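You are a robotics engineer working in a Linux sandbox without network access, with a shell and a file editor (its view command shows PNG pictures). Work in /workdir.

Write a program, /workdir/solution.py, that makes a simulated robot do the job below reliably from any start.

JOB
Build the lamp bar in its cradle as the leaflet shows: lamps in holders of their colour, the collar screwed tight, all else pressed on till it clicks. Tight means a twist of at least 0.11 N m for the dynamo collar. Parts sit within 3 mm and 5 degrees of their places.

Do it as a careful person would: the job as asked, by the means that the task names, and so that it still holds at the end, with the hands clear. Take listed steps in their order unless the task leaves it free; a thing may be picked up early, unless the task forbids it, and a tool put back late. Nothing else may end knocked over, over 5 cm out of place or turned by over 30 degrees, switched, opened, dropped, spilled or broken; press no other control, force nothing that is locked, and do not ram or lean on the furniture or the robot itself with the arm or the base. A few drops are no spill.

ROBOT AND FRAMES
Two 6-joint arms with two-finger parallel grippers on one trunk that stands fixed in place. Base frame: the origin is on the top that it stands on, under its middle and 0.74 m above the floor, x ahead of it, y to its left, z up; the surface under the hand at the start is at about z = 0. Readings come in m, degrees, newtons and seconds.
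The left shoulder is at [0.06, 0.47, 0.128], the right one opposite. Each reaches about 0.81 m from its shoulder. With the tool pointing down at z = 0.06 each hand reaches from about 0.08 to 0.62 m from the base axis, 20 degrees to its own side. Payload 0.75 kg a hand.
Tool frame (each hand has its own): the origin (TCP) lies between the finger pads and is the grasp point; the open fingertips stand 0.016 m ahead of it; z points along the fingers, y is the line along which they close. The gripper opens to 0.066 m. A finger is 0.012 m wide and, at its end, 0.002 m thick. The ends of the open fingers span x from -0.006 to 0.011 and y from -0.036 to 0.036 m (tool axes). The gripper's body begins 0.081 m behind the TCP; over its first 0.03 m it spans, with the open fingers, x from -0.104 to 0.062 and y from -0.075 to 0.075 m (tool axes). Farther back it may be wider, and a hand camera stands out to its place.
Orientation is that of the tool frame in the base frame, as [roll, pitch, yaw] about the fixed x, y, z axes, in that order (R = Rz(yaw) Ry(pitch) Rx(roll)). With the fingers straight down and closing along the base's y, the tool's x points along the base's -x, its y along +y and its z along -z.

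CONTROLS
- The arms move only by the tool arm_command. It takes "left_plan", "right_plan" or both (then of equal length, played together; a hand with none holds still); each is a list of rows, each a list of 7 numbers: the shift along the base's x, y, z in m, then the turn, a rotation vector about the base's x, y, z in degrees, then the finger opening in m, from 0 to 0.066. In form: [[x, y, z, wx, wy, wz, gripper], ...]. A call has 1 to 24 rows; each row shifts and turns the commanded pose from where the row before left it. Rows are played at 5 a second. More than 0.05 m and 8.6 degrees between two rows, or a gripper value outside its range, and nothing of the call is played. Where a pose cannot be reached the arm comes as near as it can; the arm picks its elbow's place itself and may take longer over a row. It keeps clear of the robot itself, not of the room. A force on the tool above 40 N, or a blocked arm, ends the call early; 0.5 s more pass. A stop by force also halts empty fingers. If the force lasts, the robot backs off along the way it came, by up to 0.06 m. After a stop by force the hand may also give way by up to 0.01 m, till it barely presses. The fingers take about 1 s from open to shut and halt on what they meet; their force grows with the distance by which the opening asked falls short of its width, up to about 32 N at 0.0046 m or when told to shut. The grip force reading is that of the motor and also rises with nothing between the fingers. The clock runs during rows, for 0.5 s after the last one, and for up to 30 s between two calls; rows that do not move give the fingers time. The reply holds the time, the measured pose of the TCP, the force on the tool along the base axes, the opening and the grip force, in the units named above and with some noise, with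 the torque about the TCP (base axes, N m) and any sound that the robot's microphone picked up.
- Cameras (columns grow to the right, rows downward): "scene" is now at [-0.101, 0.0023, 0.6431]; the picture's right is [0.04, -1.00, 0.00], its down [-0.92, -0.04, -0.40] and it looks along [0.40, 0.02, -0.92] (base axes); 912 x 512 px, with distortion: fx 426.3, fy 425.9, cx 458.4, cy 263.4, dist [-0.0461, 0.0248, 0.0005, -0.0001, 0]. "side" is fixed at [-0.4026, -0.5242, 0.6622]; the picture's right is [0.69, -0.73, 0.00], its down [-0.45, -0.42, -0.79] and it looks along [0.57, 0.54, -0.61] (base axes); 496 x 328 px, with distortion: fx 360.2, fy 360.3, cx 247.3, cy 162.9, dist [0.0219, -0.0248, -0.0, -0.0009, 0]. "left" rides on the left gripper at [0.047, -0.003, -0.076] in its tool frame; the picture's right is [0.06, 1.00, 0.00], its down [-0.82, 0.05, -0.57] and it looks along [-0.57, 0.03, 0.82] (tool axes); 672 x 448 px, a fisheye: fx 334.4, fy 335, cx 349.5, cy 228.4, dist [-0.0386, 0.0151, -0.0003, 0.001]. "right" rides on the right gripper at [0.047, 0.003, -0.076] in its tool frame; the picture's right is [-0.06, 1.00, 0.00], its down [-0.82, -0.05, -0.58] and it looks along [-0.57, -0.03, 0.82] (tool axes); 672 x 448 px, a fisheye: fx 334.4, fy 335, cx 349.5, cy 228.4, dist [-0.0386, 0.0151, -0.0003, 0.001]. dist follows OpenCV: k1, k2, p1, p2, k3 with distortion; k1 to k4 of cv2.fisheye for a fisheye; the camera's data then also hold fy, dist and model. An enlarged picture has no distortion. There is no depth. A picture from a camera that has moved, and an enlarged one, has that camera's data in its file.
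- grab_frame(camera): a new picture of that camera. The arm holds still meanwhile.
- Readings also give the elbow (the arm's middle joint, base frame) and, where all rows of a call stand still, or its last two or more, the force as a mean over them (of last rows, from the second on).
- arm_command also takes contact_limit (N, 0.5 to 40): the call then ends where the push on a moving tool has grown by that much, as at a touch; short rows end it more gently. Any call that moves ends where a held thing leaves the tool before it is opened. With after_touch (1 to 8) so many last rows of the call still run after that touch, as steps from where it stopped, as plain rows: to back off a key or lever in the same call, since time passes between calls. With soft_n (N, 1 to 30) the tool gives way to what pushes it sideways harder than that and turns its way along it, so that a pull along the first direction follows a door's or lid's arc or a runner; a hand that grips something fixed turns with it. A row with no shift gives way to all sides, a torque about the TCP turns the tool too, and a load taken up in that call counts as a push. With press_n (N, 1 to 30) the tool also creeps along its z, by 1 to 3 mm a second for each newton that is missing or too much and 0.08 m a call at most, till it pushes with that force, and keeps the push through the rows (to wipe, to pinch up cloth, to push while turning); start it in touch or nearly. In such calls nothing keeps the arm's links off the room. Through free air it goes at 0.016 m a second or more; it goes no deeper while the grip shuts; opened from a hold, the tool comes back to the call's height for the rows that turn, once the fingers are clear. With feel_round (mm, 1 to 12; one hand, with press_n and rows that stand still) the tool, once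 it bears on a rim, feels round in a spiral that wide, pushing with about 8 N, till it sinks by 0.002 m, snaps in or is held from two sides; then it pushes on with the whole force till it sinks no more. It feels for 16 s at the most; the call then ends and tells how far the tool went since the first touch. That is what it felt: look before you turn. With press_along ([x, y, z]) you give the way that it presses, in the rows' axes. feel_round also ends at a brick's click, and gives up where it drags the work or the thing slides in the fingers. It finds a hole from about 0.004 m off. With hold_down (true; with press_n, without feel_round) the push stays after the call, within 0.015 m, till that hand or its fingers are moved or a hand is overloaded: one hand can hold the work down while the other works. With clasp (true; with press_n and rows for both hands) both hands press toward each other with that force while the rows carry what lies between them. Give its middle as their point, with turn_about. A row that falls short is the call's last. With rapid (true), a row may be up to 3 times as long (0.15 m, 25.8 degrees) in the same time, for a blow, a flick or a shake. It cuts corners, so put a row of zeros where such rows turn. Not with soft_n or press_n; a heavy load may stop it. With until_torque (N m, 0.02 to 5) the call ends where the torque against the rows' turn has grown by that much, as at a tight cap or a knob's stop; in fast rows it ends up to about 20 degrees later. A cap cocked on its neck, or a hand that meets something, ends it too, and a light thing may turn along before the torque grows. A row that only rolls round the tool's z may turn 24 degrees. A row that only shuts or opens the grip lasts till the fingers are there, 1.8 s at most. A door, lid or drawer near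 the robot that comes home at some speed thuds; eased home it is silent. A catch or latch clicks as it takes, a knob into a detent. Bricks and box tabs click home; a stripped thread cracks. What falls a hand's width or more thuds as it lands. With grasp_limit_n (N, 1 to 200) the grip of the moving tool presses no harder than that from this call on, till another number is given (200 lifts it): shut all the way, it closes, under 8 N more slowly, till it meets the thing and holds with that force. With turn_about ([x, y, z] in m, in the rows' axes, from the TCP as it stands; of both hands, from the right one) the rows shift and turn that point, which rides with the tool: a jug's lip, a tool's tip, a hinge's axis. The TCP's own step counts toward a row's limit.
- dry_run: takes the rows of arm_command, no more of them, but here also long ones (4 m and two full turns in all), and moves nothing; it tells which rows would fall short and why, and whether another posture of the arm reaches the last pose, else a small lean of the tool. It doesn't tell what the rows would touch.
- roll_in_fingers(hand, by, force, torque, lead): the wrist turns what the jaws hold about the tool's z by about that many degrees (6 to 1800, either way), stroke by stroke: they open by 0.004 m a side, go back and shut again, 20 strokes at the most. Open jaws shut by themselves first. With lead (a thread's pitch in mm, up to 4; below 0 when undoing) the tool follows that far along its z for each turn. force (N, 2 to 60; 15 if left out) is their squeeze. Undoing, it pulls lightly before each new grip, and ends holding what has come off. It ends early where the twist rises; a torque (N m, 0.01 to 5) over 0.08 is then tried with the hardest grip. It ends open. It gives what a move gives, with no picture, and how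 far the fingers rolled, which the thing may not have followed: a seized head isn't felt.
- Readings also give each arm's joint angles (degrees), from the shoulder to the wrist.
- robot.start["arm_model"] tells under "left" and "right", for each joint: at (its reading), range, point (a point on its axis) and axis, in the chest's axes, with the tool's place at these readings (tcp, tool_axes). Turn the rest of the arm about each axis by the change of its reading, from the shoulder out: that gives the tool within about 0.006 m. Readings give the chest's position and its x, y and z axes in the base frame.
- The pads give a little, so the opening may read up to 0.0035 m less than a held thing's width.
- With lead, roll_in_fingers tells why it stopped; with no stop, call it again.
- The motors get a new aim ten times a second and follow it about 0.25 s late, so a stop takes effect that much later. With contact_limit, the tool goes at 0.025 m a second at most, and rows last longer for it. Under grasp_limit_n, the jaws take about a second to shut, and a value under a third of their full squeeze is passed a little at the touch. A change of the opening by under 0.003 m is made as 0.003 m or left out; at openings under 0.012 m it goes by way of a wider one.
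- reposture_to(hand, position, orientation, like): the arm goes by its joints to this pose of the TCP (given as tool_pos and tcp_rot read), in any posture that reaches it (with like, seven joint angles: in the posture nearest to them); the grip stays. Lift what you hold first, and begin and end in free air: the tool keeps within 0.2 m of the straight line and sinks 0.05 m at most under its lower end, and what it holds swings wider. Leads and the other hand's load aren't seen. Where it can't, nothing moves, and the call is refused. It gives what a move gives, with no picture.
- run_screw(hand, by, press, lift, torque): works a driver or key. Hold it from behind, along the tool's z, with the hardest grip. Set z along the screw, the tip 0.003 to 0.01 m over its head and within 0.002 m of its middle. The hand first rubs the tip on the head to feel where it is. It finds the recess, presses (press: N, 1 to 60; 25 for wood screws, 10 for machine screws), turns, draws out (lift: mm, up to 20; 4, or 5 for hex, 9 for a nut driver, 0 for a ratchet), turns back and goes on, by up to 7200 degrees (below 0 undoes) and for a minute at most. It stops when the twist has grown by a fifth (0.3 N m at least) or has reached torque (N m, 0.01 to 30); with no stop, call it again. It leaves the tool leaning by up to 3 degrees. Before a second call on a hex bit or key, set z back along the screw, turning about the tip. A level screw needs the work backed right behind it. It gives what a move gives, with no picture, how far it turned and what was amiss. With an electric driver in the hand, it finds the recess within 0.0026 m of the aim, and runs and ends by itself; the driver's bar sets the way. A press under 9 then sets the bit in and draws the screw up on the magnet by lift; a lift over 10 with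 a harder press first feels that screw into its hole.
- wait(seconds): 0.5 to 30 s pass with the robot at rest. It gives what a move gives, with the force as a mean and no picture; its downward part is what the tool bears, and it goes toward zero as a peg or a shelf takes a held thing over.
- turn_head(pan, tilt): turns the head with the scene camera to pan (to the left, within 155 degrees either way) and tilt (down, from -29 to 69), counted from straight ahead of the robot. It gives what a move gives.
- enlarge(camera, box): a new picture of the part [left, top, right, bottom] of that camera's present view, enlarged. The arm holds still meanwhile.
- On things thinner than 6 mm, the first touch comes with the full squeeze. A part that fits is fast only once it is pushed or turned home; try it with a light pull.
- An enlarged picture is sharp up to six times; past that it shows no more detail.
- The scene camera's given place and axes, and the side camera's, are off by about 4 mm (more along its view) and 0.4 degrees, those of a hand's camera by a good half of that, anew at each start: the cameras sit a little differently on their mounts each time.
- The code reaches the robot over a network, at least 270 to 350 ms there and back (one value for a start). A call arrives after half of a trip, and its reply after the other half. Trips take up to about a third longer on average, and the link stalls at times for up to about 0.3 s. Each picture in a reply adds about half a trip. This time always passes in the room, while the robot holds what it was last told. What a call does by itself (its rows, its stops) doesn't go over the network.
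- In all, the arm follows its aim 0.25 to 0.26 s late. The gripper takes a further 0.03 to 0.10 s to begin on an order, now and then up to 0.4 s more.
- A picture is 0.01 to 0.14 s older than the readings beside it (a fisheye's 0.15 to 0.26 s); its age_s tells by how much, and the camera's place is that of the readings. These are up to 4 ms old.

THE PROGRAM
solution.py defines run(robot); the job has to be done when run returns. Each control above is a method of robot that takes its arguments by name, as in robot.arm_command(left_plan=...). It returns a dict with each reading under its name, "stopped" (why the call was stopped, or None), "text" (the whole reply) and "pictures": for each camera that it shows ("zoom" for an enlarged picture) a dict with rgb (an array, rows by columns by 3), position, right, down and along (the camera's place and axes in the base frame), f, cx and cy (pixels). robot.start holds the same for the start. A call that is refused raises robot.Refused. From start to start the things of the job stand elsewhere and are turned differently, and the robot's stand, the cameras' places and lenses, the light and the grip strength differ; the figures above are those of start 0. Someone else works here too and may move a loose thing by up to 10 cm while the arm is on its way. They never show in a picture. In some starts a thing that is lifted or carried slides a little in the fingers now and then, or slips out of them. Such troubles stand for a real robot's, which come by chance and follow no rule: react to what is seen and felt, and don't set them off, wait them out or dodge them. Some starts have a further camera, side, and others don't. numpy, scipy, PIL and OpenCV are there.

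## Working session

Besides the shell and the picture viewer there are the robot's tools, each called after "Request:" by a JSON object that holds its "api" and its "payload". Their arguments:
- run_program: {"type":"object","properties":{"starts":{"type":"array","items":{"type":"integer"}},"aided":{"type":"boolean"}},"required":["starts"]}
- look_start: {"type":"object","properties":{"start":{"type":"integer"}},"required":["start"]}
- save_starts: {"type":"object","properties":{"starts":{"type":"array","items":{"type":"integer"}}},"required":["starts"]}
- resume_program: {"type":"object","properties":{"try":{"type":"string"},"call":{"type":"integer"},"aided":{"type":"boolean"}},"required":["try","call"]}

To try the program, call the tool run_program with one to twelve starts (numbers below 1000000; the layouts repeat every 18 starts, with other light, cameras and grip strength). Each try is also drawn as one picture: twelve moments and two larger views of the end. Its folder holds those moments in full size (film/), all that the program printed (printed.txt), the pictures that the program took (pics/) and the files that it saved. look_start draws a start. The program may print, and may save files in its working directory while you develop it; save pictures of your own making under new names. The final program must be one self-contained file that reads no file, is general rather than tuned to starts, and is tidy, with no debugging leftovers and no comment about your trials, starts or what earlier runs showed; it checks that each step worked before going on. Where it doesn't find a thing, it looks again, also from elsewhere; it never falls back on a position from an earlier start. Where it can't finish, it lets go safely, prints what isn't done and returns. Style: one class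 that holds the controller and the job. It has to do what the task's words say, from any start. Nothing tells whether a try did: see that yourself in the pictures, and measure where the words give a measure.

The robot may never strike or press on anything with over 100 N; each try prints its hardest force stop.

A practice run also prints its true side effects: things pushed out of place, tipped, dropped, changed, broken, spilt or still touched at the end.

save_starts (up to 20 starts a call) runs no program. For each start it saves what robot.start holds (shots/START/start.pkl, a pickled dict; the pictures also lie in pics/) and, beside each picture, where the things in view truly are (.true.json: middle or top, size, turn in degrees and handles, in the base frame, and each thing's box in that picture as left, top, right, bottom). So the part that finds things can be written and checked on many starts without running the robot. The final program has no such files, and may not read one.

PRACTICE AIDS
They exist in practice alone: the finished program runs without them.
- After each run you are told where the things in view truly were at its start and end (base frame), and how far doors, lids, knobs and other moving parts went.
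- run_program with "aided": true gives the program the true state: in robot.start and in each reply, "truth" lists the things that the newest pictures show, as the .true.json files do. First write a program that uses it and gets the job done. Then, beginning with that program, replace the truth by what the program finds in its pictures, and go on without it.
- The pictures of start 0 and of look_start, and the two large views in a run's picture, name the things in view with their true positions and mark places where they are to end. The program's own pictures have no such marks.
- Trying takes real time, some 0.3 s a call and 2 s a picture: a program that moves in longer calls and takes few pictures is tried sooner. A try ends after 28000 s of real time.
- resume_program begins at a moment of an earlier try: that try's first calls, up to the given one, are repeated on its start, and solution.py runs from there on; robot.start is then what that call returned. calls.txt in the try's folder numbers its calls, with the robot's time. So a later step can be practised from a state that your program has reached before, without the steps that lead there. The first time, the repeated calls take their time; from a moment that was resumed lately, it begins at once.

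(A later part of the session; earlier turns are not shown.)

View /tmp/a.png

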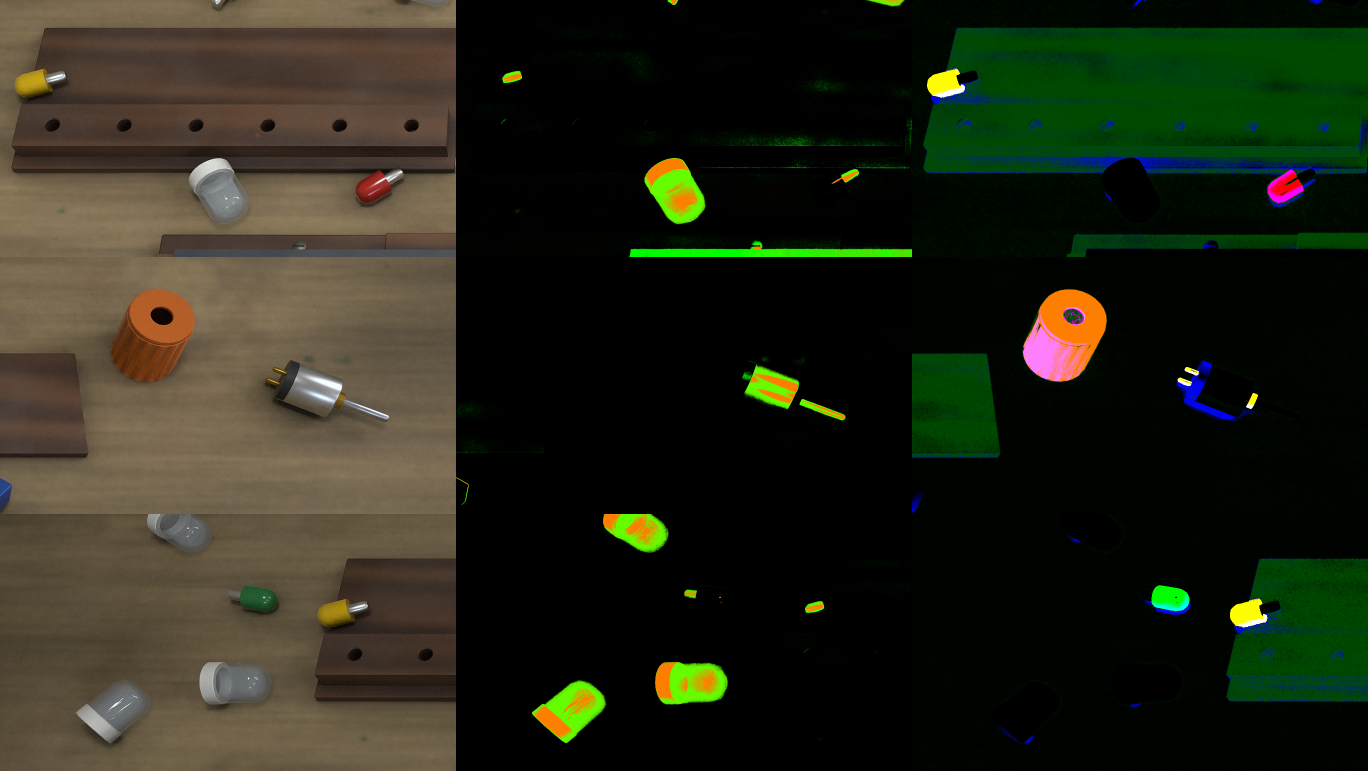

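```bash
cd /workdir; ls; ls dev runs; cat dev/build.sh; cat dev/base.py
```

```text
dev
pics
runs
shots
solution.py
start0
dev:
__pycache__
ba.py
bars.pkl
base.py
build.sh
cal0.pkl
core.py
kfit.py
p1_geo.py
p2_shapes.py
p3_vision.py
t1.py
t2.py
t3.py
t4.py

runs:
002_start0
003_start0
004_start0
005_start0
006_start0
cd /workdir/dev; cat p[0-9]_*.py > core.py
import numpy as np, cv2, json, pickle, sys, os
from scipy.spatial.transform import Rotation as Rot
np.set_printoptions(precision=4, suppress=True, linewidth=170)
UP=np.array([0,0,1.])
SIGN={'left':-1,'right':1}
SH={'left':np.array([0.06,0.47,0.128]),'right':np.array([0.06,-0.47,0.128])}
L1=np.hypot(0.3,0.06); A1=np.arctan2(0.06,0.3); L2=0.3; L3=0.1997
M=np.array([[0,0,1],[0,1,0],[-1,0,0.]])
LIM=np.radians([[-175,175],[-104,70],[2,178],[-175,175],[-105,126],[-175,175]])
def rot(ax,a):
    v=np.zeros(3); v[ax]=a; return Rot.from_rotvec(v).as_matrix()
def rv(v): return Rot.from_rotvec(v).as_matrix()
def logr(R): return Rot.from_matrix(R).as_rotvec()
def unit(v): return np.asarray(v,float)/np.linalg.norm(v)
def fk(h,q):
    s=SIGN[h]
    R1=rot(2,s*q[0]); e=SH[h]+R1@rot(1,q[1]+A1)@(L1*UP)
    R3=R1@rot(1,q[1]+q[2]-np.pi/2); w=e+R3[:,0]*L2
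    R=R3@rot(0,s*q[3])@rot(1,q[4])@rot(0,s*q[5])@M
    return w+R[:,2]*L3,R
def ik(h,p,R):
    s=SIGN[h]; w=p-R[:,2]*L3-SH[h]; r=np.hypot(w[0],w[1]); d=np.linalg.norm(w)
    if d>L1+L2-1e-3 or d<0.05: return []
    psi=np.arctan2(w[1],w[0]); a=np.arctan2(r,w[2])-np.arccos((L1*L1+d*d-L2*L2)/(2*L1*d))
    b=np.arctan2(r-L1*np.sin(a),w[2]-L1*np.cos(a))
    W=(rot(2,psi)@rot(1,b-np.pi/2)).T@R@M.T
    out=[]
    for f in (1,-1):
        q5=f*np.arccos(np.clip(W[0,0],-1,1))
        q=np.array([s*psi,a-A1,b-a+A1,s*np.arctan2(f*W[1,0],-f*W[2,0]),q5,s*np.arctan2(f*W[0,1],f*W[0,2])])
        if np.all(q>LIM[:,0]) and np.all(q<LIM[:,1]): out.append(q)
    return out
def tool(az,tilt):
    """tool whose +x side faces azimuth az; tilt>0: camera side down"""
    x=np.array([np.cos(az),np.sin(az),0]); R=np.column_stack([x,np.cross(-UP,x),-UP])
    return R@rot(1,-tilt)
def rd(r,h):
    return np.array(r[h+'_tool_pos']),Rot.from_euler('xyz',r[h+'_tcp_rot'],degrees=True).as_matrix()
def rq(r,h): return np.radians(np.delete(r[h+'_joint angles'],2))
def repost(robot,h,p,R,q=None):
    kw={} if q is None else dict(like=[float(x) for x in np.insert(np.degrees(q),2,0)])
    return robot.reposture_to(hand=h,position=[float(x) for x in p],orientation=[float(x) for x in Rot.from_matrix(R).as_euler('xyz',degrees=True)],**kw)
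class Cam:
    def __init__(s,d,rgb=None):
        s.p=np.array(d['position'],float); U,_,V=np.linalg.svd(np.array([d['right'],d['down'],d['along']],float).T); s.R=U@V
        s.f=np.array([d['f'],d.get('fy',d['f'])]); s.c=np.array([d['cx'],d['cy']]); s.k=d.get('dist'); s.model=d.get('model')
        s.rgb=d.get('rgb') if rgb is None else rgb
    def loc(s,X):
        x=X[...,:2]/X[...,2:]
        if s.model=='fisheye':
            r=np.linalg.norm(X[...,:2],axis=-1,keepdims=True)+1e-12; t=np.arctan2(r,X[...,2:]); k=s.k; t2=t*t
            x=X[...,:2]/r*t*(1+t2*(k[0]+t2*(k[1]+t2*(k[2]+t2*k[3]))))
        elif s.model=='radial':
            k=s.k; r2=(x*x).sum(-1,keepdims=True); a,b=x[...,:1],x[...,1:]
            x=x*(1+r2*(k[0]+r2*(k[1]+r2*k[4])))+np.concatenate([2*k[2]*a*b+k[3]*(r2+2*a*a),k[2]*(r2+2*b*b)+2*k[3]*a*b],-1)
        return x*s.f+s.c
    def proj(s,X): return s.loc((np.asarray(X,float)-s.p)@s.R)
    def ray(s,uv):
        uv=np.asarray(uv,float).reshape(-1,1,2); K=np.array([[s.f[0],0,s.c[0]],[0,s.f[1],s.c[1]],[0,0,1]])
        if s.model=='fisheye': x=cv2.fisheye.undistortPoints(uv,K,np.array(s.k))
        elif s.model=='radial': x=cv2.undistortPoints(uv,K,np.array(s.k))
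        else: x=(uv-s.c)/s.f
        x=x.reshape(-1,2); d=np.c_[x,np.ones(len(x))]@s.R.T
        return d/np.linalg.norm(d,axis=1,keepdims=True)
    def onz(s,uv,z):
        d=s.ray(uv); return s.p+d*((z-s.p[2])/d[:,2])[:,None]
def load(f):
    return Cam(json.load(open(f[:-4]+'.json')),cv2.imread(f)[...,::-1].copy())
def save(f,rgb): cv2.imwrite(f,np.ascontiguousarray(rgb[...,::-1]))
def grid(ims,n,f='/tmp/a.png',sc=1):
    H=max(i.shape[0] for i in ims);W=max(i.shape[1] for i in ims)
    o=np.zeros((H*((len(ims)+n-1)//n),W*n,3),np.uint8)
    for k,i in enumerate(ims): o[k//n*H:k//n*H+i.shape[0],k%n*W:k%n*W+i.shape[1]]=i
    save(f,cv2.resize(o,None,fx=sc,fy=sc,interpolation=cv2.INTER_AREA if sc<1 else cv2.INTER_CUBIC) if sc!=1 else o)
```

```bash
cd /workdir/dev; cat p1_geo.py; cat p2_shapes.py
```

```text
"""Builds the lamp bar in its cradle, step by step as the leaflet shows.

The cameras and both arms are first calibrated on the cradle and the racks. Parts are found by
colour and located by fitting their outlines. A lying part is picked with the hand leaning one
way and set upright by leaning the other way; where that cannot be done from where it lies, it
is first laid down somewhere better. Lengths are in metres and angles in radians, except in the
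tables of shapes, which are in millimetres.
"""
from types import SimpleNamespace

import cv2
import numpy as np
from scipy.optimize import least_squares
from scipy.spatial.transform import Rotation

MM, DEG = 1e-3, np.pi / 180
EX, EY, EZ = np.eye(3)

# ---------------------------------------------------------------- geometry


def frame(position=(0, 0, 0), turn=(0, 0, 0)):
    """Poses (4 x 4) from positions and rotation vectors; both may be arrays of them."""
    position, turn = np.broadcast_arrays(np.asarray(position, float), np.asarray(turn, float))
    pose = np.zeros(position.shape[:-1] + (4, 4))
    pose[..., :3, :3] = Rotation.from_rotvec(np.array(turn.reshape(-1, 3))).as_matrix().reshape(turn.shape + (3,))
    pose[..., :3, 3] = position
    pose[..., 3, 3] = 1
    return pose


def turned(axis, angle):
    return frame(turn=np.multiply.outer(angle, axis))


def nudge(steps):
    """Poses from six numbers each: a shift and a rotation vector."""
    return frame(steps[..., :3], steps[..., 3:6])


def shifted(pose, shift):
    return frame(shift) @ pose


def inverse(pose):
    return np.linalg.inv(pose)


def carry(pose, points):
    """Points (n x 3) moved by one pose or by each of an array of poses."""
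    return points @ np.swapaxes(pose[..., :3, :3], -1, -2) + pose[..., None, :3, 3]


def difference(start, end):
    """The shift and the rotation vector, in base axes, that lead from one pose to another."""
    turn = Rotation.from_matrix(end[..., :3, :3] @ np.swapaxes(start[..., :3, :3], -1, -2))
    return np.concatenate([end[..., :3, 3] - start[..., :3, 3], turn.as_rotvec()], -1)


def moved(pose, steps):
    """The pose shifted and turned about its own origin, in base axes."""
    return frame(pose[:3, 3] + steps[..., :3], steps[..., 3:6]) @ frame(-pose[:3, 3]) @ pose


def norm(vectors):
    return np.linalg.norm(vectors, axis=-1)


def unit(vectors):
    return vectors / (norm(vectors)[..., None] + 1e-12)


def dot(a, b):
    return (a * b).sum(-1)


def circle(count):
    angles = np.arange(count) * 2 * np.pi / count
    return np.stack([np.cos(angles), np.sin(angles), 0 * angles], -1)


def ramp(value, low, high):
    return np.clip((value - low) / (high - low), 0, 1)


# ---------------------------------------------------------------- the arms

SIDE = {"left": -1, "right": 1}
SHOULDER = {"left": np.array([0.06, 0.47, 0.128]), "right": np.array([0.06, -0.47, 0.128])}
UPPER_ARM, UPPER_BEND, FOREARM, HAND_LENGTH = 0.3059, np.arctan(0.2), 0.3, 0.2
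JOINT_RANGE = np.array([[-175, 175], [-104, 70], [2, 178], [-175, 175], [-105, 126], [-175, 175]]) * DEG
FLANGE = turned(EY, 90 * DEG)
FULLY_OPEN = 0.066


def arm_links(hand, joints):
    """Elbow, wrist and tool pose for joint angles (... x 6)."""
    side, q = SIDE[hand], np.moveaxis(joints, -1, 0)
    waist = shifted(turned(EZ, side * q[0]), SHOULDER[hand])
    elbow = waist @ turned(EY, q[1] + UPPER_BEND) @ frame(UPPER_ARM * EZ)
    wrist = elbow @ turned(EY, q[2] - UPPER_BEND - np.pi / 2) @ frame(FOREARM * EX)
    tool = wrist @ turned(EX, side * q[3]) @ turned(EY, q[4]) @ turned(EX, side * q[5])
    return elbow[..., :3, 3], wrist[..., :3, 3], tool @ FLANGE @ frame(HAND_LENGTH * EZ)


def tool_pose(hand, joints):
    return arm_links(hand, joints)[2]


def solve_arm(hand, tool):
    """Both sets of joint angles (... x 2 x 6) for tool poses; nan where out of reach."""
    side = SIDE[hand]
    wrist = tool[..., :3, 3] - HAND_LENGTH * tool[..., :3, 2] - SHOULDER[hand]
    out, up, span = norm(wrist[..., :2]), wrist[..., 2], norm(wrist)
    cosine = (UPPER_ARM ** 2 + span ** 2 - FOREARM ** 2) / (2 * UPPER_ARM * span)
    waist = np.arctan2(wrist[..., 1], wrist[..., 0])
    upper = np.arctan2(out, up) - np.arccos(np.clip(cosine, -1, 1))
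    lower = np.arctan2(out - UPPER_ARM * np.sin(upper), up - UPPER_ARM * np.cos(upper))
    rest = np.swapaxes(turned(EZ, waist) @ turned(EY, lower - np.pi / 2), -1, -2)[..., :3, :3]
    rest = rest @ tool[..., :3, :3] @ FLANGE[:3, :3].T
    joints = np.stack([np.stack([
        side * waist, upper - UPPER_BEND, lower - upper + UPPER_BEND,
        side * np.arctan2(flip * rest[..., 1, 0], -flip * rest[..., 2, 0]),
        flip * np.arccos(np.clip(rest[..., 0, 0], -1, 1)),
        side * np.arctan2(flip * rest[..., 0, 1], flip * rest[..., 0, 2])], -1) for flip in (1, -1)], -2)
    joints[cosine >= 1] = np.nan
    return joints


def joint_room(joints):
    """How far the nearest joint is from the end of its range (negative: beyond it or out of reach)."""
    room = np.minimum(joints - JOINT_RANGE[:, 0], JOINT_RANGE[:, 1] - joints).min(-1)
    return np.nan_to_num(room, nan=-1.0)


def joint_give(joints):
    """How far each joint sags under the arm's weight, and how far it sticks behind its aim."""
    upper = joints[1] + UPPER_BEND
    out = UPPER_ARM * np.sin(upper) + FOREARM * np.sin(joints[1] + joints[2])
    sag = np.array([0, 0.1 + 2.3 * out, 0.5, 0, 0, 0])
    stick = np.array([0.3, 0.15 + 1.2 * out, 0.45, 0.2, 0.2, 0.3])
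    return sag * DEG, stick * DEG


def hand_pieces(opening):
    """The gripper as convex pieces, each given by two cross sections (z, x from, x to, y from, y to)."""
    gap = opening / MM / 2
    pieces = [[(-81, -23, 23, -75, 75), (-112, -23, 23, -75, 75)],
              [(-112, -30, 30, -30, 30), (-215, -30, 30, -30, 30)],
              [(-68, 42, 56, -9, 9), (-88, 20, 63, -9, 9)],
              [(-95, -95, -50, -27, 27), (-128, -108, -25, -27, 27)],
              [(-128, -108, -25, -27, 27), (-148, -70, -25, -27, 27)]]
    finger = [(16, -5, 6, 0, 2), (-32, -21, 22, 5, 26), (-50, -27, 29, 7, 30), (-81, -23, 23, 9, 30)]
    for side in (1, -1):
        cuts = [(z, x0, x1, side * (gap + y0), side * (gap + y1)) for z, x0, x1, y0, y1 in finger]
        pieces += [list(pair) for pair in zip(cuts, cuts[1:])]
    return np.array(pieces) * MM


def piece_points(piece, spacing):
    """Points on the skin of one piece of the gripper."""
    points = []
    for share in np.linspace(0, 1, int(abs(piece[1, 0] - piece[0, 0]) / spacing) + 2):
        z, x0, x1, y0, y1 = piece[0] + share * (piece[1] - piece[0])
        x, y = np.meshgrid(*[np.linspace(a, b, int(abs(b - a) / spacing) + 2) for a, b in ((x0, x1), (y0, y1))])
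        skin = np.ones(x.shape, bool)
        skin[1:-1, 1:-1] = share in (0, 1)
        points.append(np.stack([x[skin], y[skin], np.full(skin.sum(), z)], -1))
    return np.vstack(points)


# ---------------------------------------------------------------- shapes


def lathe(colour, profile, x=0, y=0, weight=1.0):
    """A solid of revolution about z; the profile runs as (radius, z) from its bottom to its top."""
    profile, centre = np.array(profile, float) * MM, np.array([x, y, 0]) * MM
    steps = np.diff(profile, axis=0)
    normals = unit(np.stack([steps[:, 1], -steps[:, 0]], -1))
    ring = circle(int(np.clip(profile[:, 0].max() / (0.35 * MM), 8, 32)))
    skin, sides, rims = [], [], []
    for start, step, normal in zip(profile, steps, normals):
        count = int(norm(step) / (1.5 * MM)) + 1
        for radius, z in start + np.outer((np.arange(count) + 0.5) / count, step):
            sides.append((radius, z, *normal))
            area = np.full((len(ring), 1), radius * norm(step) / count)
            skin.append(np.hstack([centre + radius * ring + z * EZ, normal[0] * ring + normal[1] * EZ, area]))
    for (radius, z), below, above in zip(profile[1:], normals, normals[1:]):
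        if below @ above < 0.6:
            rims.append(np.hstack([centre + radius * ring + z * EZ, np.cross(EZ, ring),
                                   below[0] * ring + below[1] * EZ, above[0] * ring + above[1] * EZ]))
    heights = profile[1:-1, 1] + np.arange(len(profile) - 2) * 1e-9

    def holds(points):
        radius = np.interp(points[..., 2], heights, profile[1:-1, 0])
        between = (points[..., 2] > profile[0, 1] + 0.2 * MM) & (points[..., 2] < profile[-1, 1] - 0.2 * MM)
        return between & (norm(points[..., :2] - centre[:2]) < radius - 0.2 * MM)

    return SimpleNamespace(colour=colour, weight=weight, centre=centre, skin=np.vstack(skin), holds=holds,
                           sides=np.array(sides), rims=np.vstack(rims))


def rod(colour, radius, bottom, top, **more):
    return lathe(colour, [(0, bottom), (radius, bottom), (radius, top), (0, top)], **more)


def dome(colour, radius, bottom, waist, top, **more):
    arc = [(radius * np.cos(a), waist + (top - waist) * np.sin(a)) for a in np.linspace(0, 80 * DEG, 6)]
    return lathe(colour, [(0, bottom), (radius, bottom)] + arc + [(0, top)], **more)


def block(colour, half_x, half_y, bottom, top, x=0, y=0, spacing=1.5, weight=1.0):
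    half = np.array([half_x, half_y, (top - bottom) / 2]) * MM
    centre = np.array([x, y, (top + bottom) / 2]) * MM
    counts = (2 * half / (spacing * MM)).astype(int) + 1
    ticks = [np.outer((np.arange(n) + 0.5) / n * 2 - 1, axis) * half for n, axis in zip(counts, np.eye(3))]
    skin, rims = [], []
    for k in range(3):
        first, second = np.eye(3)[k - 1], np.eye(3)[k - 2]
        face = (ticks[k - 1][:, None] + ticks[k - 2]).reshape(-1, 3)
        for a in (1, -1):
            normal = a * np.eye(3)[k]
            skin.append(np.hstack([centre + face + normal * half, np.tile([*normal, MM ** 2], (len(face), 1))]))
            for b in (1, -1):
                faces = np.tile(np.concatenate([np.eye(3)[k], a * first, b * second]), (counts[k], 1))
                rims.append(np.hstack([centre + ticks[k] + (a * first + b * second) * half, faces]))
    return SimpleNamespace(colour=colour, weight=weight, centre=centre, skin=np.vstack(skin), sides=np.zeros((0, 4)),
                           holds=lambda points: (abs(points - centre) < half - 0.2 * MM).all(-1),
                           rims=np.vstack(rims))


def blade(heading):
    """One flat blade of the propeller."""
    along = np.linspace(12, 73, 24)
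    half = np.interp(along, [8, 22, 42, 68, 75], [2, 7.5, 9, 6.5, 2])
    skin = [(r, s * w, 8, 0, 0, up, w * MM) for r, w in zip(along, half) for s in (-0.6, 0, 0.6) for up in (1, -1)]
    skin += [(r, s * w, 8, 0, s, 0, w * MM / 3) for r, w in zip(along, half + 1) for s in (-1, 1)]
    skin, pose = np.array(skin), turned(EZ, heading)
    skin = np.hstack([carry(pose, skin[:, :3] * MM), carry(pose, skin[:, 3:6]), skin[:, 6:] * MM])
    return SimpleNamespace(colour="pale", weight=0.5, centre=np.zeros(3), skin=skin, sides=np.zeros((0, 4)),
                           holds=lambda points: np.zeros(points.shape[:-1], bool), rims=np.zeros((0, 12)))


def shape(*solids, creases=True):
    """Solids joined into one thing, with a sample of its skin to compare with the colours in a picture."""
    chance, spots = np.random.default_rng(0), []
    for solid in solids:
        covered = np.any([other.holds(solid.skin[:, :3] + 0.5 * MM * solid.skin[:, 3:6]) for other in solids], 0)
        share = solid.skin[:, 6] * ~covered
        count = int(30 + 130 * min(solid.weight, 1))
        picks = np.searchsorted(np.cumsum(share) / share.sum(), (np.arange(count) + chance.random(count)) / count)
        spots.append(solid.skin[picks, :6])
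    return SimpleNamespace(solids=solids, spots=spots, creases=creases,
                           skin=np.vstack([solid.skin[:, :3] for solid in solids]))


def outline(thing, eye):
    """Points and directions of the edges that show from an eye, all in the thing's own frame."""
    points, tangents, trust = [], [], []
    for solid in thing.solids:
        spot, along, first, second = np.split(solid.rims, 4, axis=1)
        first, second = dot(first, eye - spot) > 0, dot(second, eye - spot) > 0
        shows = (first != second) | (first & second & thing.creases)
        points.append(spot[shows])
        tangents.append(along[shows])
        trust.append(np.where(first != second, 1, 0.5)[shows])
        radius, z, outward, upward = solid.sides[solid.sides[:, 2] > 0.05].T
        sight = eye - solid.centre
        cosine = (radius - upward * (sight[2] - z) / outward) / norm(sight[:2])
        shows = abs(cosine) < 1
        for side in (1, -1):
            angle = np.arctan2(sight[1], sight[0]) + side * np.arccos(cosine[shows])
            ray = np.stack([np.cos(angle), np.sin(angle), 0 * angle], -1)
            spot = solid.centre + radius[shows, None] * ray + z[shows, None] * EZ
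            points.append(spot)
            tangents.append(unit(np.cross(outward[shows, None] * ray + upward[shows, None] * EZ, eye - spot)))
            trust.append(np.ones(len(spot)))
    points, tangents, trust = np.vstack(points), np.vstack(tangents), np.concatenate(trust)
    way = points[:, None] + unit(eye - points)[:, None] * (np.geomspace(0.6, 60, 20) * MM)[:, None]
    shows = ~np.any([solid.holds(way).any(1) for solid in thing.solids], 0)
    return points[shows], tangents[shows], trust[shows]


BOARD_Z, HOLDER_Z, BOSS_Z = 23, 31, 33
HOLDERS = [(165, "red"), (125, "green"), (85, "yellow"), (-85, "yellow"), (-125, "green"), (-165, "red")]
FITTINGS = [rod(colour, 9, BOARD_Z, HOLDER_Z, y=y, weight=0.15) for y, colour in HOLDERS]
FITTINGS.append(rod("pale", 14.7, BOARD_Z, BOSS_Z, weight=0.15))
FURNITURE = {
    "bar": shape(block("wood", 37, 199, 0, 8, spacing=14), block("board", 21, 185, 19, BOARD_Z, spacing=12),
                 block("wood", 32.7, 69.7, 8, 20, spacing=12), *FITTINGS, creases=False),
    "lamp rack": shape(block("wood", 50, 130, 0, 6, spacing=12), block("wood", 14, 126, 6, 20, x=-28, spacing=12),
                       *[rod("dark", 4.05, 19.9, 20, x=-28, y=42 * k - 105) for k in range(6)], creases=False),
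    "plug rack": shape(block("wood", 35, 110, 0, 6, spacing=12), block("wood", 18, 45, 6, 18, y=60, spacing=12),
                       creases=False)}
SOCKETS = shape(*FITTINGS)

PARTS = {
    "dynamo": shape(rod("metal", 12, 4.5, 30), rod("dark", 12, 0, 4.5, weight=0.25),
                    rod("yellow", 4, 30, 35, weight=0.1), rod("metal", 2.5, 35, 62, weight=0.35),
                    *[rod("yellow", 1.5, -9, 0, y=y, weight=0.05) for y in (6, -6)]),
    "collar": shape(rod("orange", 19, 0, 43)),
    "blinker": shape(block("blue", 7, 9, 0, 20), *[rod("yellow", 1.3, -7, 0, y=y, weight=0.1) for y in (4.5, -4.5)]),
    "lens": shape(dome("glass", 11, 7.5, 24, 34), rod("white", 12, 0, 7.5, weight=0.6)),
    "propeller": shape(rod("pale", 8.5, 0, 16), *[blade(k * 120 * DEG) for k in range(3)]),
    "cap": shape(lathe("red", [(0, 0), (10, 0), (9.8, 6), (8.8, 12), (6.8, 18), (3.5, 22.5), (1, 24), (0, 24)])),
    **{colour + " lamp": shape(dome(colour, 7, 0, 13, 20), rod("metal", 3.5, -10, 0, weight=0.3))
       for colour in ("red", "green", "yellow")}}
```

```bash
cd /workdir/dev; cat p3_vision.py; cat t1.py; cat t4.py; cat kfit.py
```

```text
# ---------------------------------------------------------------- pictures

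# Hues as (log red/green, log blue/green), counted from the hue of the table top.
HUES = {"table": [(0, 0), (0.02, -0.15)], "wood": [(0.12, 0.07), (0.25, 0.03)], "grey": [(-0.14, 0.24)],
        "red": [(0.6, 0.12), (0.95, 0.1)], "green": [(-0.5, -0.15), (-0.8, -0.3)],
        "yellow": [(0.05, -0.5), (0.06, -0.95)], "orange": [(0.42, -0.35), (0.52, -0.7)], "blue": [(-0.4, 0.66)]}


def project(view, local):
    """Pixels of points that are given in the camera's own frame."""
    flat = local[..., :2] / np.maximum(local[..., 2:], 1e-3)
    if view.model == "fisheye":
        off = norm(local[..., :2])[..., None] + 1e-12
        angle = np.arctan2(off, local[..., 2:])
        flat = local[..., :2] / off * angle * np.polyval([*view.dist[::-1], 1], angle ** 2)
    elif view.model == "radial":
        k1, k2, p1, p2, k3 = view.dist
        square, x, y = np.minimum(dot(flat, flat), 4)[..., None], flat[..., :1], flat[..., 1:]
        skew = np.concatenate([2 * p1 * x * y + p2 * (square + 2 * x * x),
                               2 * p2 * x * y + p1 * (square + 2 * y * y)], -1)
        flat = flat * np.polyval([k3, k2, k1, 1], square) + skew
    return flat * view.focal + view.centre


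def pixels(view, points):
    return project(view, (points - view.pose[:3, 3]) @ view.pose[:3, :3])


def lookup(image, spots):
    """The image's values at pixels (... x 2), zero outside of it."""
    flat = np.asarray(spots, np.float32).reshape(-1, 2)
    rows = np.resize(flat, (len(flat) // 1000 + 1, 1000, 2))
    values = cv2.remap(image, rows, None, cv2.INTER_LINEAR)
    return values.reshape(-1, *image.shape[2:])[:len(flat)].reshape(spots.shape[:-1] + image.shape[2:])


def log_colours(rgb):
    """Hue (two numbers) and brightness of each pixel."""
    red, green, blue = np.moveaxis(np.log(rgb + np.float32(10)), -1, 0)
    return np.stack([red - green, blue - green, (red + green + blue) / 3], -1)


def colour_maps(view, table_hue, grain):
    """For each colour of the shapes, how well each pixel matches it; grain is the pixels to a millimetre."""
    tone = log_colours(cv2.GaussianBlur(view.rgb.astype(np.float32), (0, 0), max(0.5, 0.15 * grain)))
    first, second = tone[..., 0] - np.float32(table_hue[0]), tone[..., 1] - np.float32(table_hue[1])
    gaps = {name: np.min([np.hypot(first - a, second - b) for a, b in hues], 0) for name, hues in HUES.items()}
    nearest = np.min(list(gaps.values()), 0)
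    maps = {name: np.exp((nearest - gap) * 25) for name, gap in gaps.items()}
    total = sum(maps.values())
    maps = {name: share / total for name, share in maps.items()}
    table = (maps["table"] > 0.7) & (view.free > 0)
    light = tone[..., 2] - (np.median(tone[..., 2][table]) if table.mean() > 0.05 else 4.75)
    maps["dark"] = (1 - ramp(light, -0.7, -0.4)) * (1 - maps["wood"])
    maps["board"] = maps["grey"] * (1 - ramp(light, 0, 0.2))
    maps["metal"] = maps["grey"] * ramp(light, -0.75, -0.5)
    maps["pale"] = maps["grey"] * ramp(light, -0.3, -0.1)
    window = (2 * int(14 * grain) + 1,) * 2
    around = cv2.blur(maps["pale"] * light, window) / (cv2.blur(maps["pale"], window) + 1e-4)
    brighter = ramp(light - around, -0.02, 0.12)
    maps["white"] = maps["pale"] * (0.4 + 0.6 * brighter)
    maps["glass"] = maps["grey"] * ramp(light, -0.55, -0.35) * (1 - 0.5 * brighter)
    return {name: share.astype(np.float32) for name, share in maps.items()}


def cover(mask, view, points, margin=0, value=0):
    """Paints over the convex outline of points."""
    local = (points - view.pose[:3, 3]) @ view.pose[:3, :3]
    local = local[local[:, 2] > 0.02]
    if len(local) > 2:
        hull = cv2.convexHull(np.int32(np.clip(project(view, local), -9999, 9999).round()))
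        cv2.fillConvexPoly(mask, hull, value)
        if margin >= 1:
            cv2.polylines(mask, [hull], True, value, 2 * int(margin))


def likeness(view, thing, poses, halo=1.5 * MM):
    """For each pose, how well the thing's colours show inside its outline and not around it (up to 1)."""
    local = inverse(view.pose) @ poses
    total = weights = 0
    for solid, spots in zip(thing.solids, thing.spots):
        points = carry(local, spots[:, :3])
        normals = spots[:, 3:] @ np.swapaxes(local[..., :3, :3], -1, -2)
        facing = -dot(normals, unit(points))
        inner, outer = project(view, points), project(view, points + halo * normals)
        front = np.maximum(facing, 0)
        inside = front * lookup(view.free, inner)
        beside = (abs(facing) < 0.3) * lookup(view.free, outer)
        colour = view.maps[solid.colour]
        match = dot(inside, lookup(colour, inner)) / (inside.sum(-1) + 0.1 * front.sum(-1) + 1e-6) * 1.1
        spill = dot(beside, lookup(colour, outer)) / (beside.sum(-1) + 1)
        total, weights = total + solid.weight * (match - 0.6 * spill), weights + solid.weight
    return total / weights


def best_guess(merit, spread, first=600, rounds=5):
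    """The steps, drawn within about the spread of zero, for which the merit is highest."""
    chance, spread = np.random.default_rng(1), np.asarray(spread, float)
    steps = chance.normal(size=(first, len(spread))) * spread
    steps[0] = 0
    for round_ in range(rounds + 1):
        merits = merit(steps) - 0.004 * dot(steps / (spread + 1e-9), steps / (spread + 1e-9))
        order = np.argsort(-merits)[:8]
        if round_ == rounds:
            return steps[order[0]], merits[order[0]]
        jitter = chance.normal(size=(112, len(spread))) * spread * 0.4 * 0.65 ** round_
        steps = np.vstack([steps[order], np.repeat(steps[order], 14, 0) + jitter])


def find_edges(view, local, thing, reach):
    """Pairs the thing's outline with the strongest edges within reach (pixels) across it."""
    points, tangents, trust = outline(thing, inverse(local)[:3, 3])
    ahead = carry(local, points)
    spots = project(view, ahead)
    along = project(view, carry(local, points + 0.1 * MM * tangents)) - spots
    across = unit(along[:, ::-1] * [1, -1])
    offsets = np.linspace(-reach, reach, int(4 * reach) + 5)
    line = spots[:, None] + across[:, None] * offsets[:, None]
    seen = (lookup(view.free, line).min(1) > 0.99) & (ahead[:, 2] > 0.02)
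    gap = across[:, None] * view.blur
    edge = norm(lookup(view.smooth, line + gap) - lookup(view.smooth, line - gap))
    peak = np.argmax((edge * np.exp(-0.5 * (offsets / reach) ** 2))[:, 1:-1], 1) + 1
    before, top, after = (edge[np.arange(len(peak)), peak + k] for k in (-1, 0, 1))
    found = seen & (top >= before) & (top >= after) & (top > 6)
    offset = offsets[peak] + (offsets[1] - offsets[0]) * (before - after) / np.minimum(
        2 * (before - 2 * top + after), -1e-6)
    weight = trust * np.minimum(top / 25, 1)
    return SimpleNamespace(points=points[found], spots=(spots + across * offset[:, None])[found],
                           across=across[found], weight=weight[found], seen=trust[seen].sum())


def fit_edges(sightings, spread, reaches, start=None):
    """Adjusts numbers, each expected within its spread of zero, till outlines lie on the pictures' edges.

    sightings(numbers) lists (view, the thing's pose in the camera's frame, thing); reaches are in
    units of each view's blur. Gives the numbers, their information matrix and the share of the
    outlines that found an edge.
    """
    spread = np.asarray(spread, float)
    numbers = np.zeros(len(spread)) if start is None else start
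    for reach in reaches:
        pairs = [find_edges(view, local, thing, reach * view.blur) for view, local, thing in sightings(numbers)]

        def misses(values):
            return np.concatenate([dot(project(view, carry(local, pair.points)) - pair.spots, pair.across) / view.blur
                                   for (view, local, _), pair in zip(sightings(values), pairs)])

        miss, trust = misses(numbers), np.concatenate([pair.weight for pair in pairs])
        slopes = np.stack([(misses(numbers + step) - miss) / 0.01 for step in np.diag(spread) * 0.01], -1)
        for scale in (0.5, 0.3, 0.2):
            weight = trust / (1 + (miss / (scale * reach)) ** 2) / max(0.6, 0.25 * reach) ** 2
            information = slopes.T @ (slopes * weight[:, None]) + np.eye(len(spread))
            step = -np.linalg.solve(information, slopes.T @ (miss * weight) + numbers / spread)
            numbers, miss = numbers + step * spread, miss + slopes @ step
    share = trust[abs(miss) < 0.8].sum() / (sum(pair.seen for pair in pairs) + 5)
    return numbers, information / np.outer(spread, spread), share


def make_view(picture):
    """A picture with its camera, as read; free marks the pixels that nothing known hides."""
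    axes = Rotation.from_matrix(np.column_stack([picture["right"], picture["down"], picture["along"]]))
    view = SimpleNamespace(
        rgb=picture["rgb"], model=picture.get("model"), dist=picture.get("dist"),
        focal=np.array([picture["f"], picture.get("fy", picture["f"])]),
        centre=np.array([picture["cx"], picture["cy"]]), read=frame(picture["position"], axes.as_rotvec()),
        free=np.ones(picture["rgb"].shape[:2], np.float32), blur=1.0)
    view.pose = view.read
    view.smooth = cv2.GaussianBlur(view.rgb.astype(np.float32), (0, 0), 0.8)
    return view


from base import *
from scipy.optimize import least_squares
L=pickle.load(open('cal0.pkl','rb'))
for h in SIGN:
    E=[e for e in L if e['h']==h]
    d=np.array([np.r_[rd(e['r'],h)[0]-fk(h,rq(e['r'],h))[0],rd(e['r'],h)[1].T@(rd(e['r'],h)[0]-fk(h,rq(e['r'],h))[0])] for e in E])*1000
    print(h,d.mean(0),d.std(0))
def ortho(c,z,R=np.eye(3),t=np.zeros(3),xr=(0.66,-0.14),yr=(0.66,-0.66),s=0.002):
    X,Y=np.meshgrid(np.arange(xr[0],xr[1],-s),np.arange(yr[0],yr[1],-s),indexing='ij')
    P=np.stack([X,Y,X*0+z],-1)@R.T+t; u=c.proj(P).astype(np.float32)
    return cv2.remap(c.rgb,u[...,0],u[...,1],cv2.INTER_LINEAR),P
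ims=[];B=[]
for s in range(18):
    c=load(f'../shots/{s}/pics/000_scene.png'); o,P=ortho(c,0.03); l=np.log(cv2.blur(o,(5,5))+12.)
    l-=np.median(l.reshape(-1,3),0)
    red=l[...,0]-l[...,1]; yel=(l[...,0]+l[...,1])/2-l[...,2]; wh=l[...,2]
    best=(-9,)
    for a in np.radians(np.arange(-40,40.1,1)):
        sh=lambda m,y:np.roll(m,(round(-y*np.sin(a)/2),round(y*np.cos(a)/2)),(0,1))
        sc=sum(np.clip(sh(m,y),-1,0.5) for k in (1,-1) for m,y in ((red,165*k),(-red,125*k),(yel,85*k)))+np.clip(wh,-1,0.7)
        sc=cv2.blur(sc,(3,3)); i=np.unravel_index(sc.argmax(),sc.shape)
        if sc[i]>best[0]: best=(sc[i],a,P[i])
    print(s,round(best[0],2),round(np.degrees(best[1])),best[2]); B.append(best)
    ims.append(ortho(c,0,rot(2,best[1]),best[2]*[1,1,0],(0.56,-0.34),(0.72,-0.72),0.004)[0])
grid(ims,5)
pickle.dump(B,open('bars.pkl','wb'))
from core import *
import base, glob, json, time
from base import grid
def view(f):
    d=json.load(open(f[:-4]+'.json')); d['rgb']=cv2.imread(f)[...,::-1].copy(); return make_view(d)
def draw(v,thing,pose,im=None,col=(255,0,255),r=14):
    im=v.rgb.copy() if im is None else im
    P,_,_=outline(thing,(inverse(pose)@v.pose)[:3,3])
    for u in pixels(v,carry(pose,P)): cv2.circle(im,tuple(int(a*16) for a in np.clip(u,-9,2000)),r,col,-1,cv2.LINE_AA,4)
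    return im
if __name__=='__main__':
    q=np.radians([[50,10,80,30,60,-100],[20,-10,100,-30,-60,10]])
    for h in SIDE: print(np.degrees(solve_arm(h,tool_pose(h,q))).round(2)[[0,1],[0,1]], tool_pose(h,q[0])[:3,3]-base.fk(h,q[0])[0])
    V=[view(f) for f in sorted(glob.glob('../runs/003_start0/pics/*zoom.png'))[4:]]
    ims=[]
    for k in (3,5,7):
        v=V[k]; hue=np.median(log_colours(v.rgb).reshape(-1,3),0) if k!=3 else np.array([0.13,-0.29]); print(hue); t=time.time(); m=colour_maps(v,hue,3.5); print(time.time()-t)
        ims+=[v.rgb,np.uint8(255*np.stack([m['white'],m['glass'],m['metal']*0],-1)),np.uint8(255*np.clip(np.stack([m['red']+m['yellow']+m['orange'],m['green']+m['yellow']+m['orange']/2+m['wood']*.3,m['dark']],-1),0,1))]
    grid(ims,3,sc=0.5)
from base import *
from scipy.optimize import least_squares
def chain(h,q):
    s=SIGN[h]; R1=rot(2,s*q[0]); e=SH[h]+R1@rot(1,q[1]+A1)@(L1*UP); R3=R1@rot(1,q[1]+q[2]-np.pi/2); w=e+R3[:,0]*L2
    R4=R3@rot(0,s*q[3]); R=R4@rot(1,q[4])@rot(0,s*q[5])@M; p=w+R[:,2]*L3
    ax=np.array([s*UP,R1[:,1],R1[:,1],s*R3[:,0],R4[:,1],s*R[:,2]]); pt=np.array([SH[h],SH[h],e,w,w,w])
    return p,R,ax,pt
def basis(h,q):
    p,R,ax,pt=chain(h,q); J=np.vstack([np.cross(ax,p-pt).T*1000*np.pi/180,ax.T])
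    com=[((pt[1]+pt[2])/2,0.8,1),((pt[2]+pt[3])/2,0.8,2),(pt[3]+R[:,2]*0.1,0.9,5)]
    tau=np.array([sum(np.cross(c-pt[j],-UP*m*9.8)@ax[j] for c,m,k in com if j<=k) for j in range(6)])
    Z=np.zeros((3,3))
    return dict(off=J,sag=J*tau,sgn=J*np.tanh(tau/0.1),tool=np.block([[R,Z],[Z,R]]),base=np.block([[np.eye(3),np.cross(np.eye(3),p-SH[h]).T*17.45],[Z,np.eye(3)]]),gain=J*(q-[1,0.3,1.6,0,1,0]),s1=J*np.sin(q),c1=J*np.cos(q))
if __name__=='__main__':
  L=pickle.load(open(sys.argv[1],'rb'))
  for h in SIGN:
    E=[e for e in L if e['h']==h]; W=np.array([1/.5]*3+[1/.15]*3)
    for ks in (['off'],['off','tool'],['off','tool','base'],['off','tool','sag'],['off','tool','sag','base'],['off','tool','sag','base','sgn'],['off','tool','sag','base','gain']):
        sg=dict(off=2,tool=[2,2,2,.3,.3,.3],base=[4,4,4,.5,.5,.5],sag=[.3,.3,.3,1,1,1],sgn=.5,gain=1)
        S=np.concatenate([np.ones(6)*sg[k] for k in ks])
        A=np.array([np.hstack([basis(h,rq(e['r'],h))[k] for k in ks]) for e in E]); y=np.array([np.r_[e['dp'],e['dr']] for e in E])
        def fit(ix):
            a=(A[ix]*W[:,None]).reshape(-1,len(S)); return np.linalg.solve(a.T@a+np.diag(1/S**2),a.T@(y[ix]*W).ravel())
        x=fit(np.arange(len(E))); loo=np.array([y[i]-A[i]@fit(np.delete(np.arange(len(E)),i)) for i in range(len(E))])
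        print(h,ks,'loo',np.sqrt((loo**2).mean(0)).round(2))
        if len(ks) in (4,5): print(x.reshape(-1,6).round(2))
```

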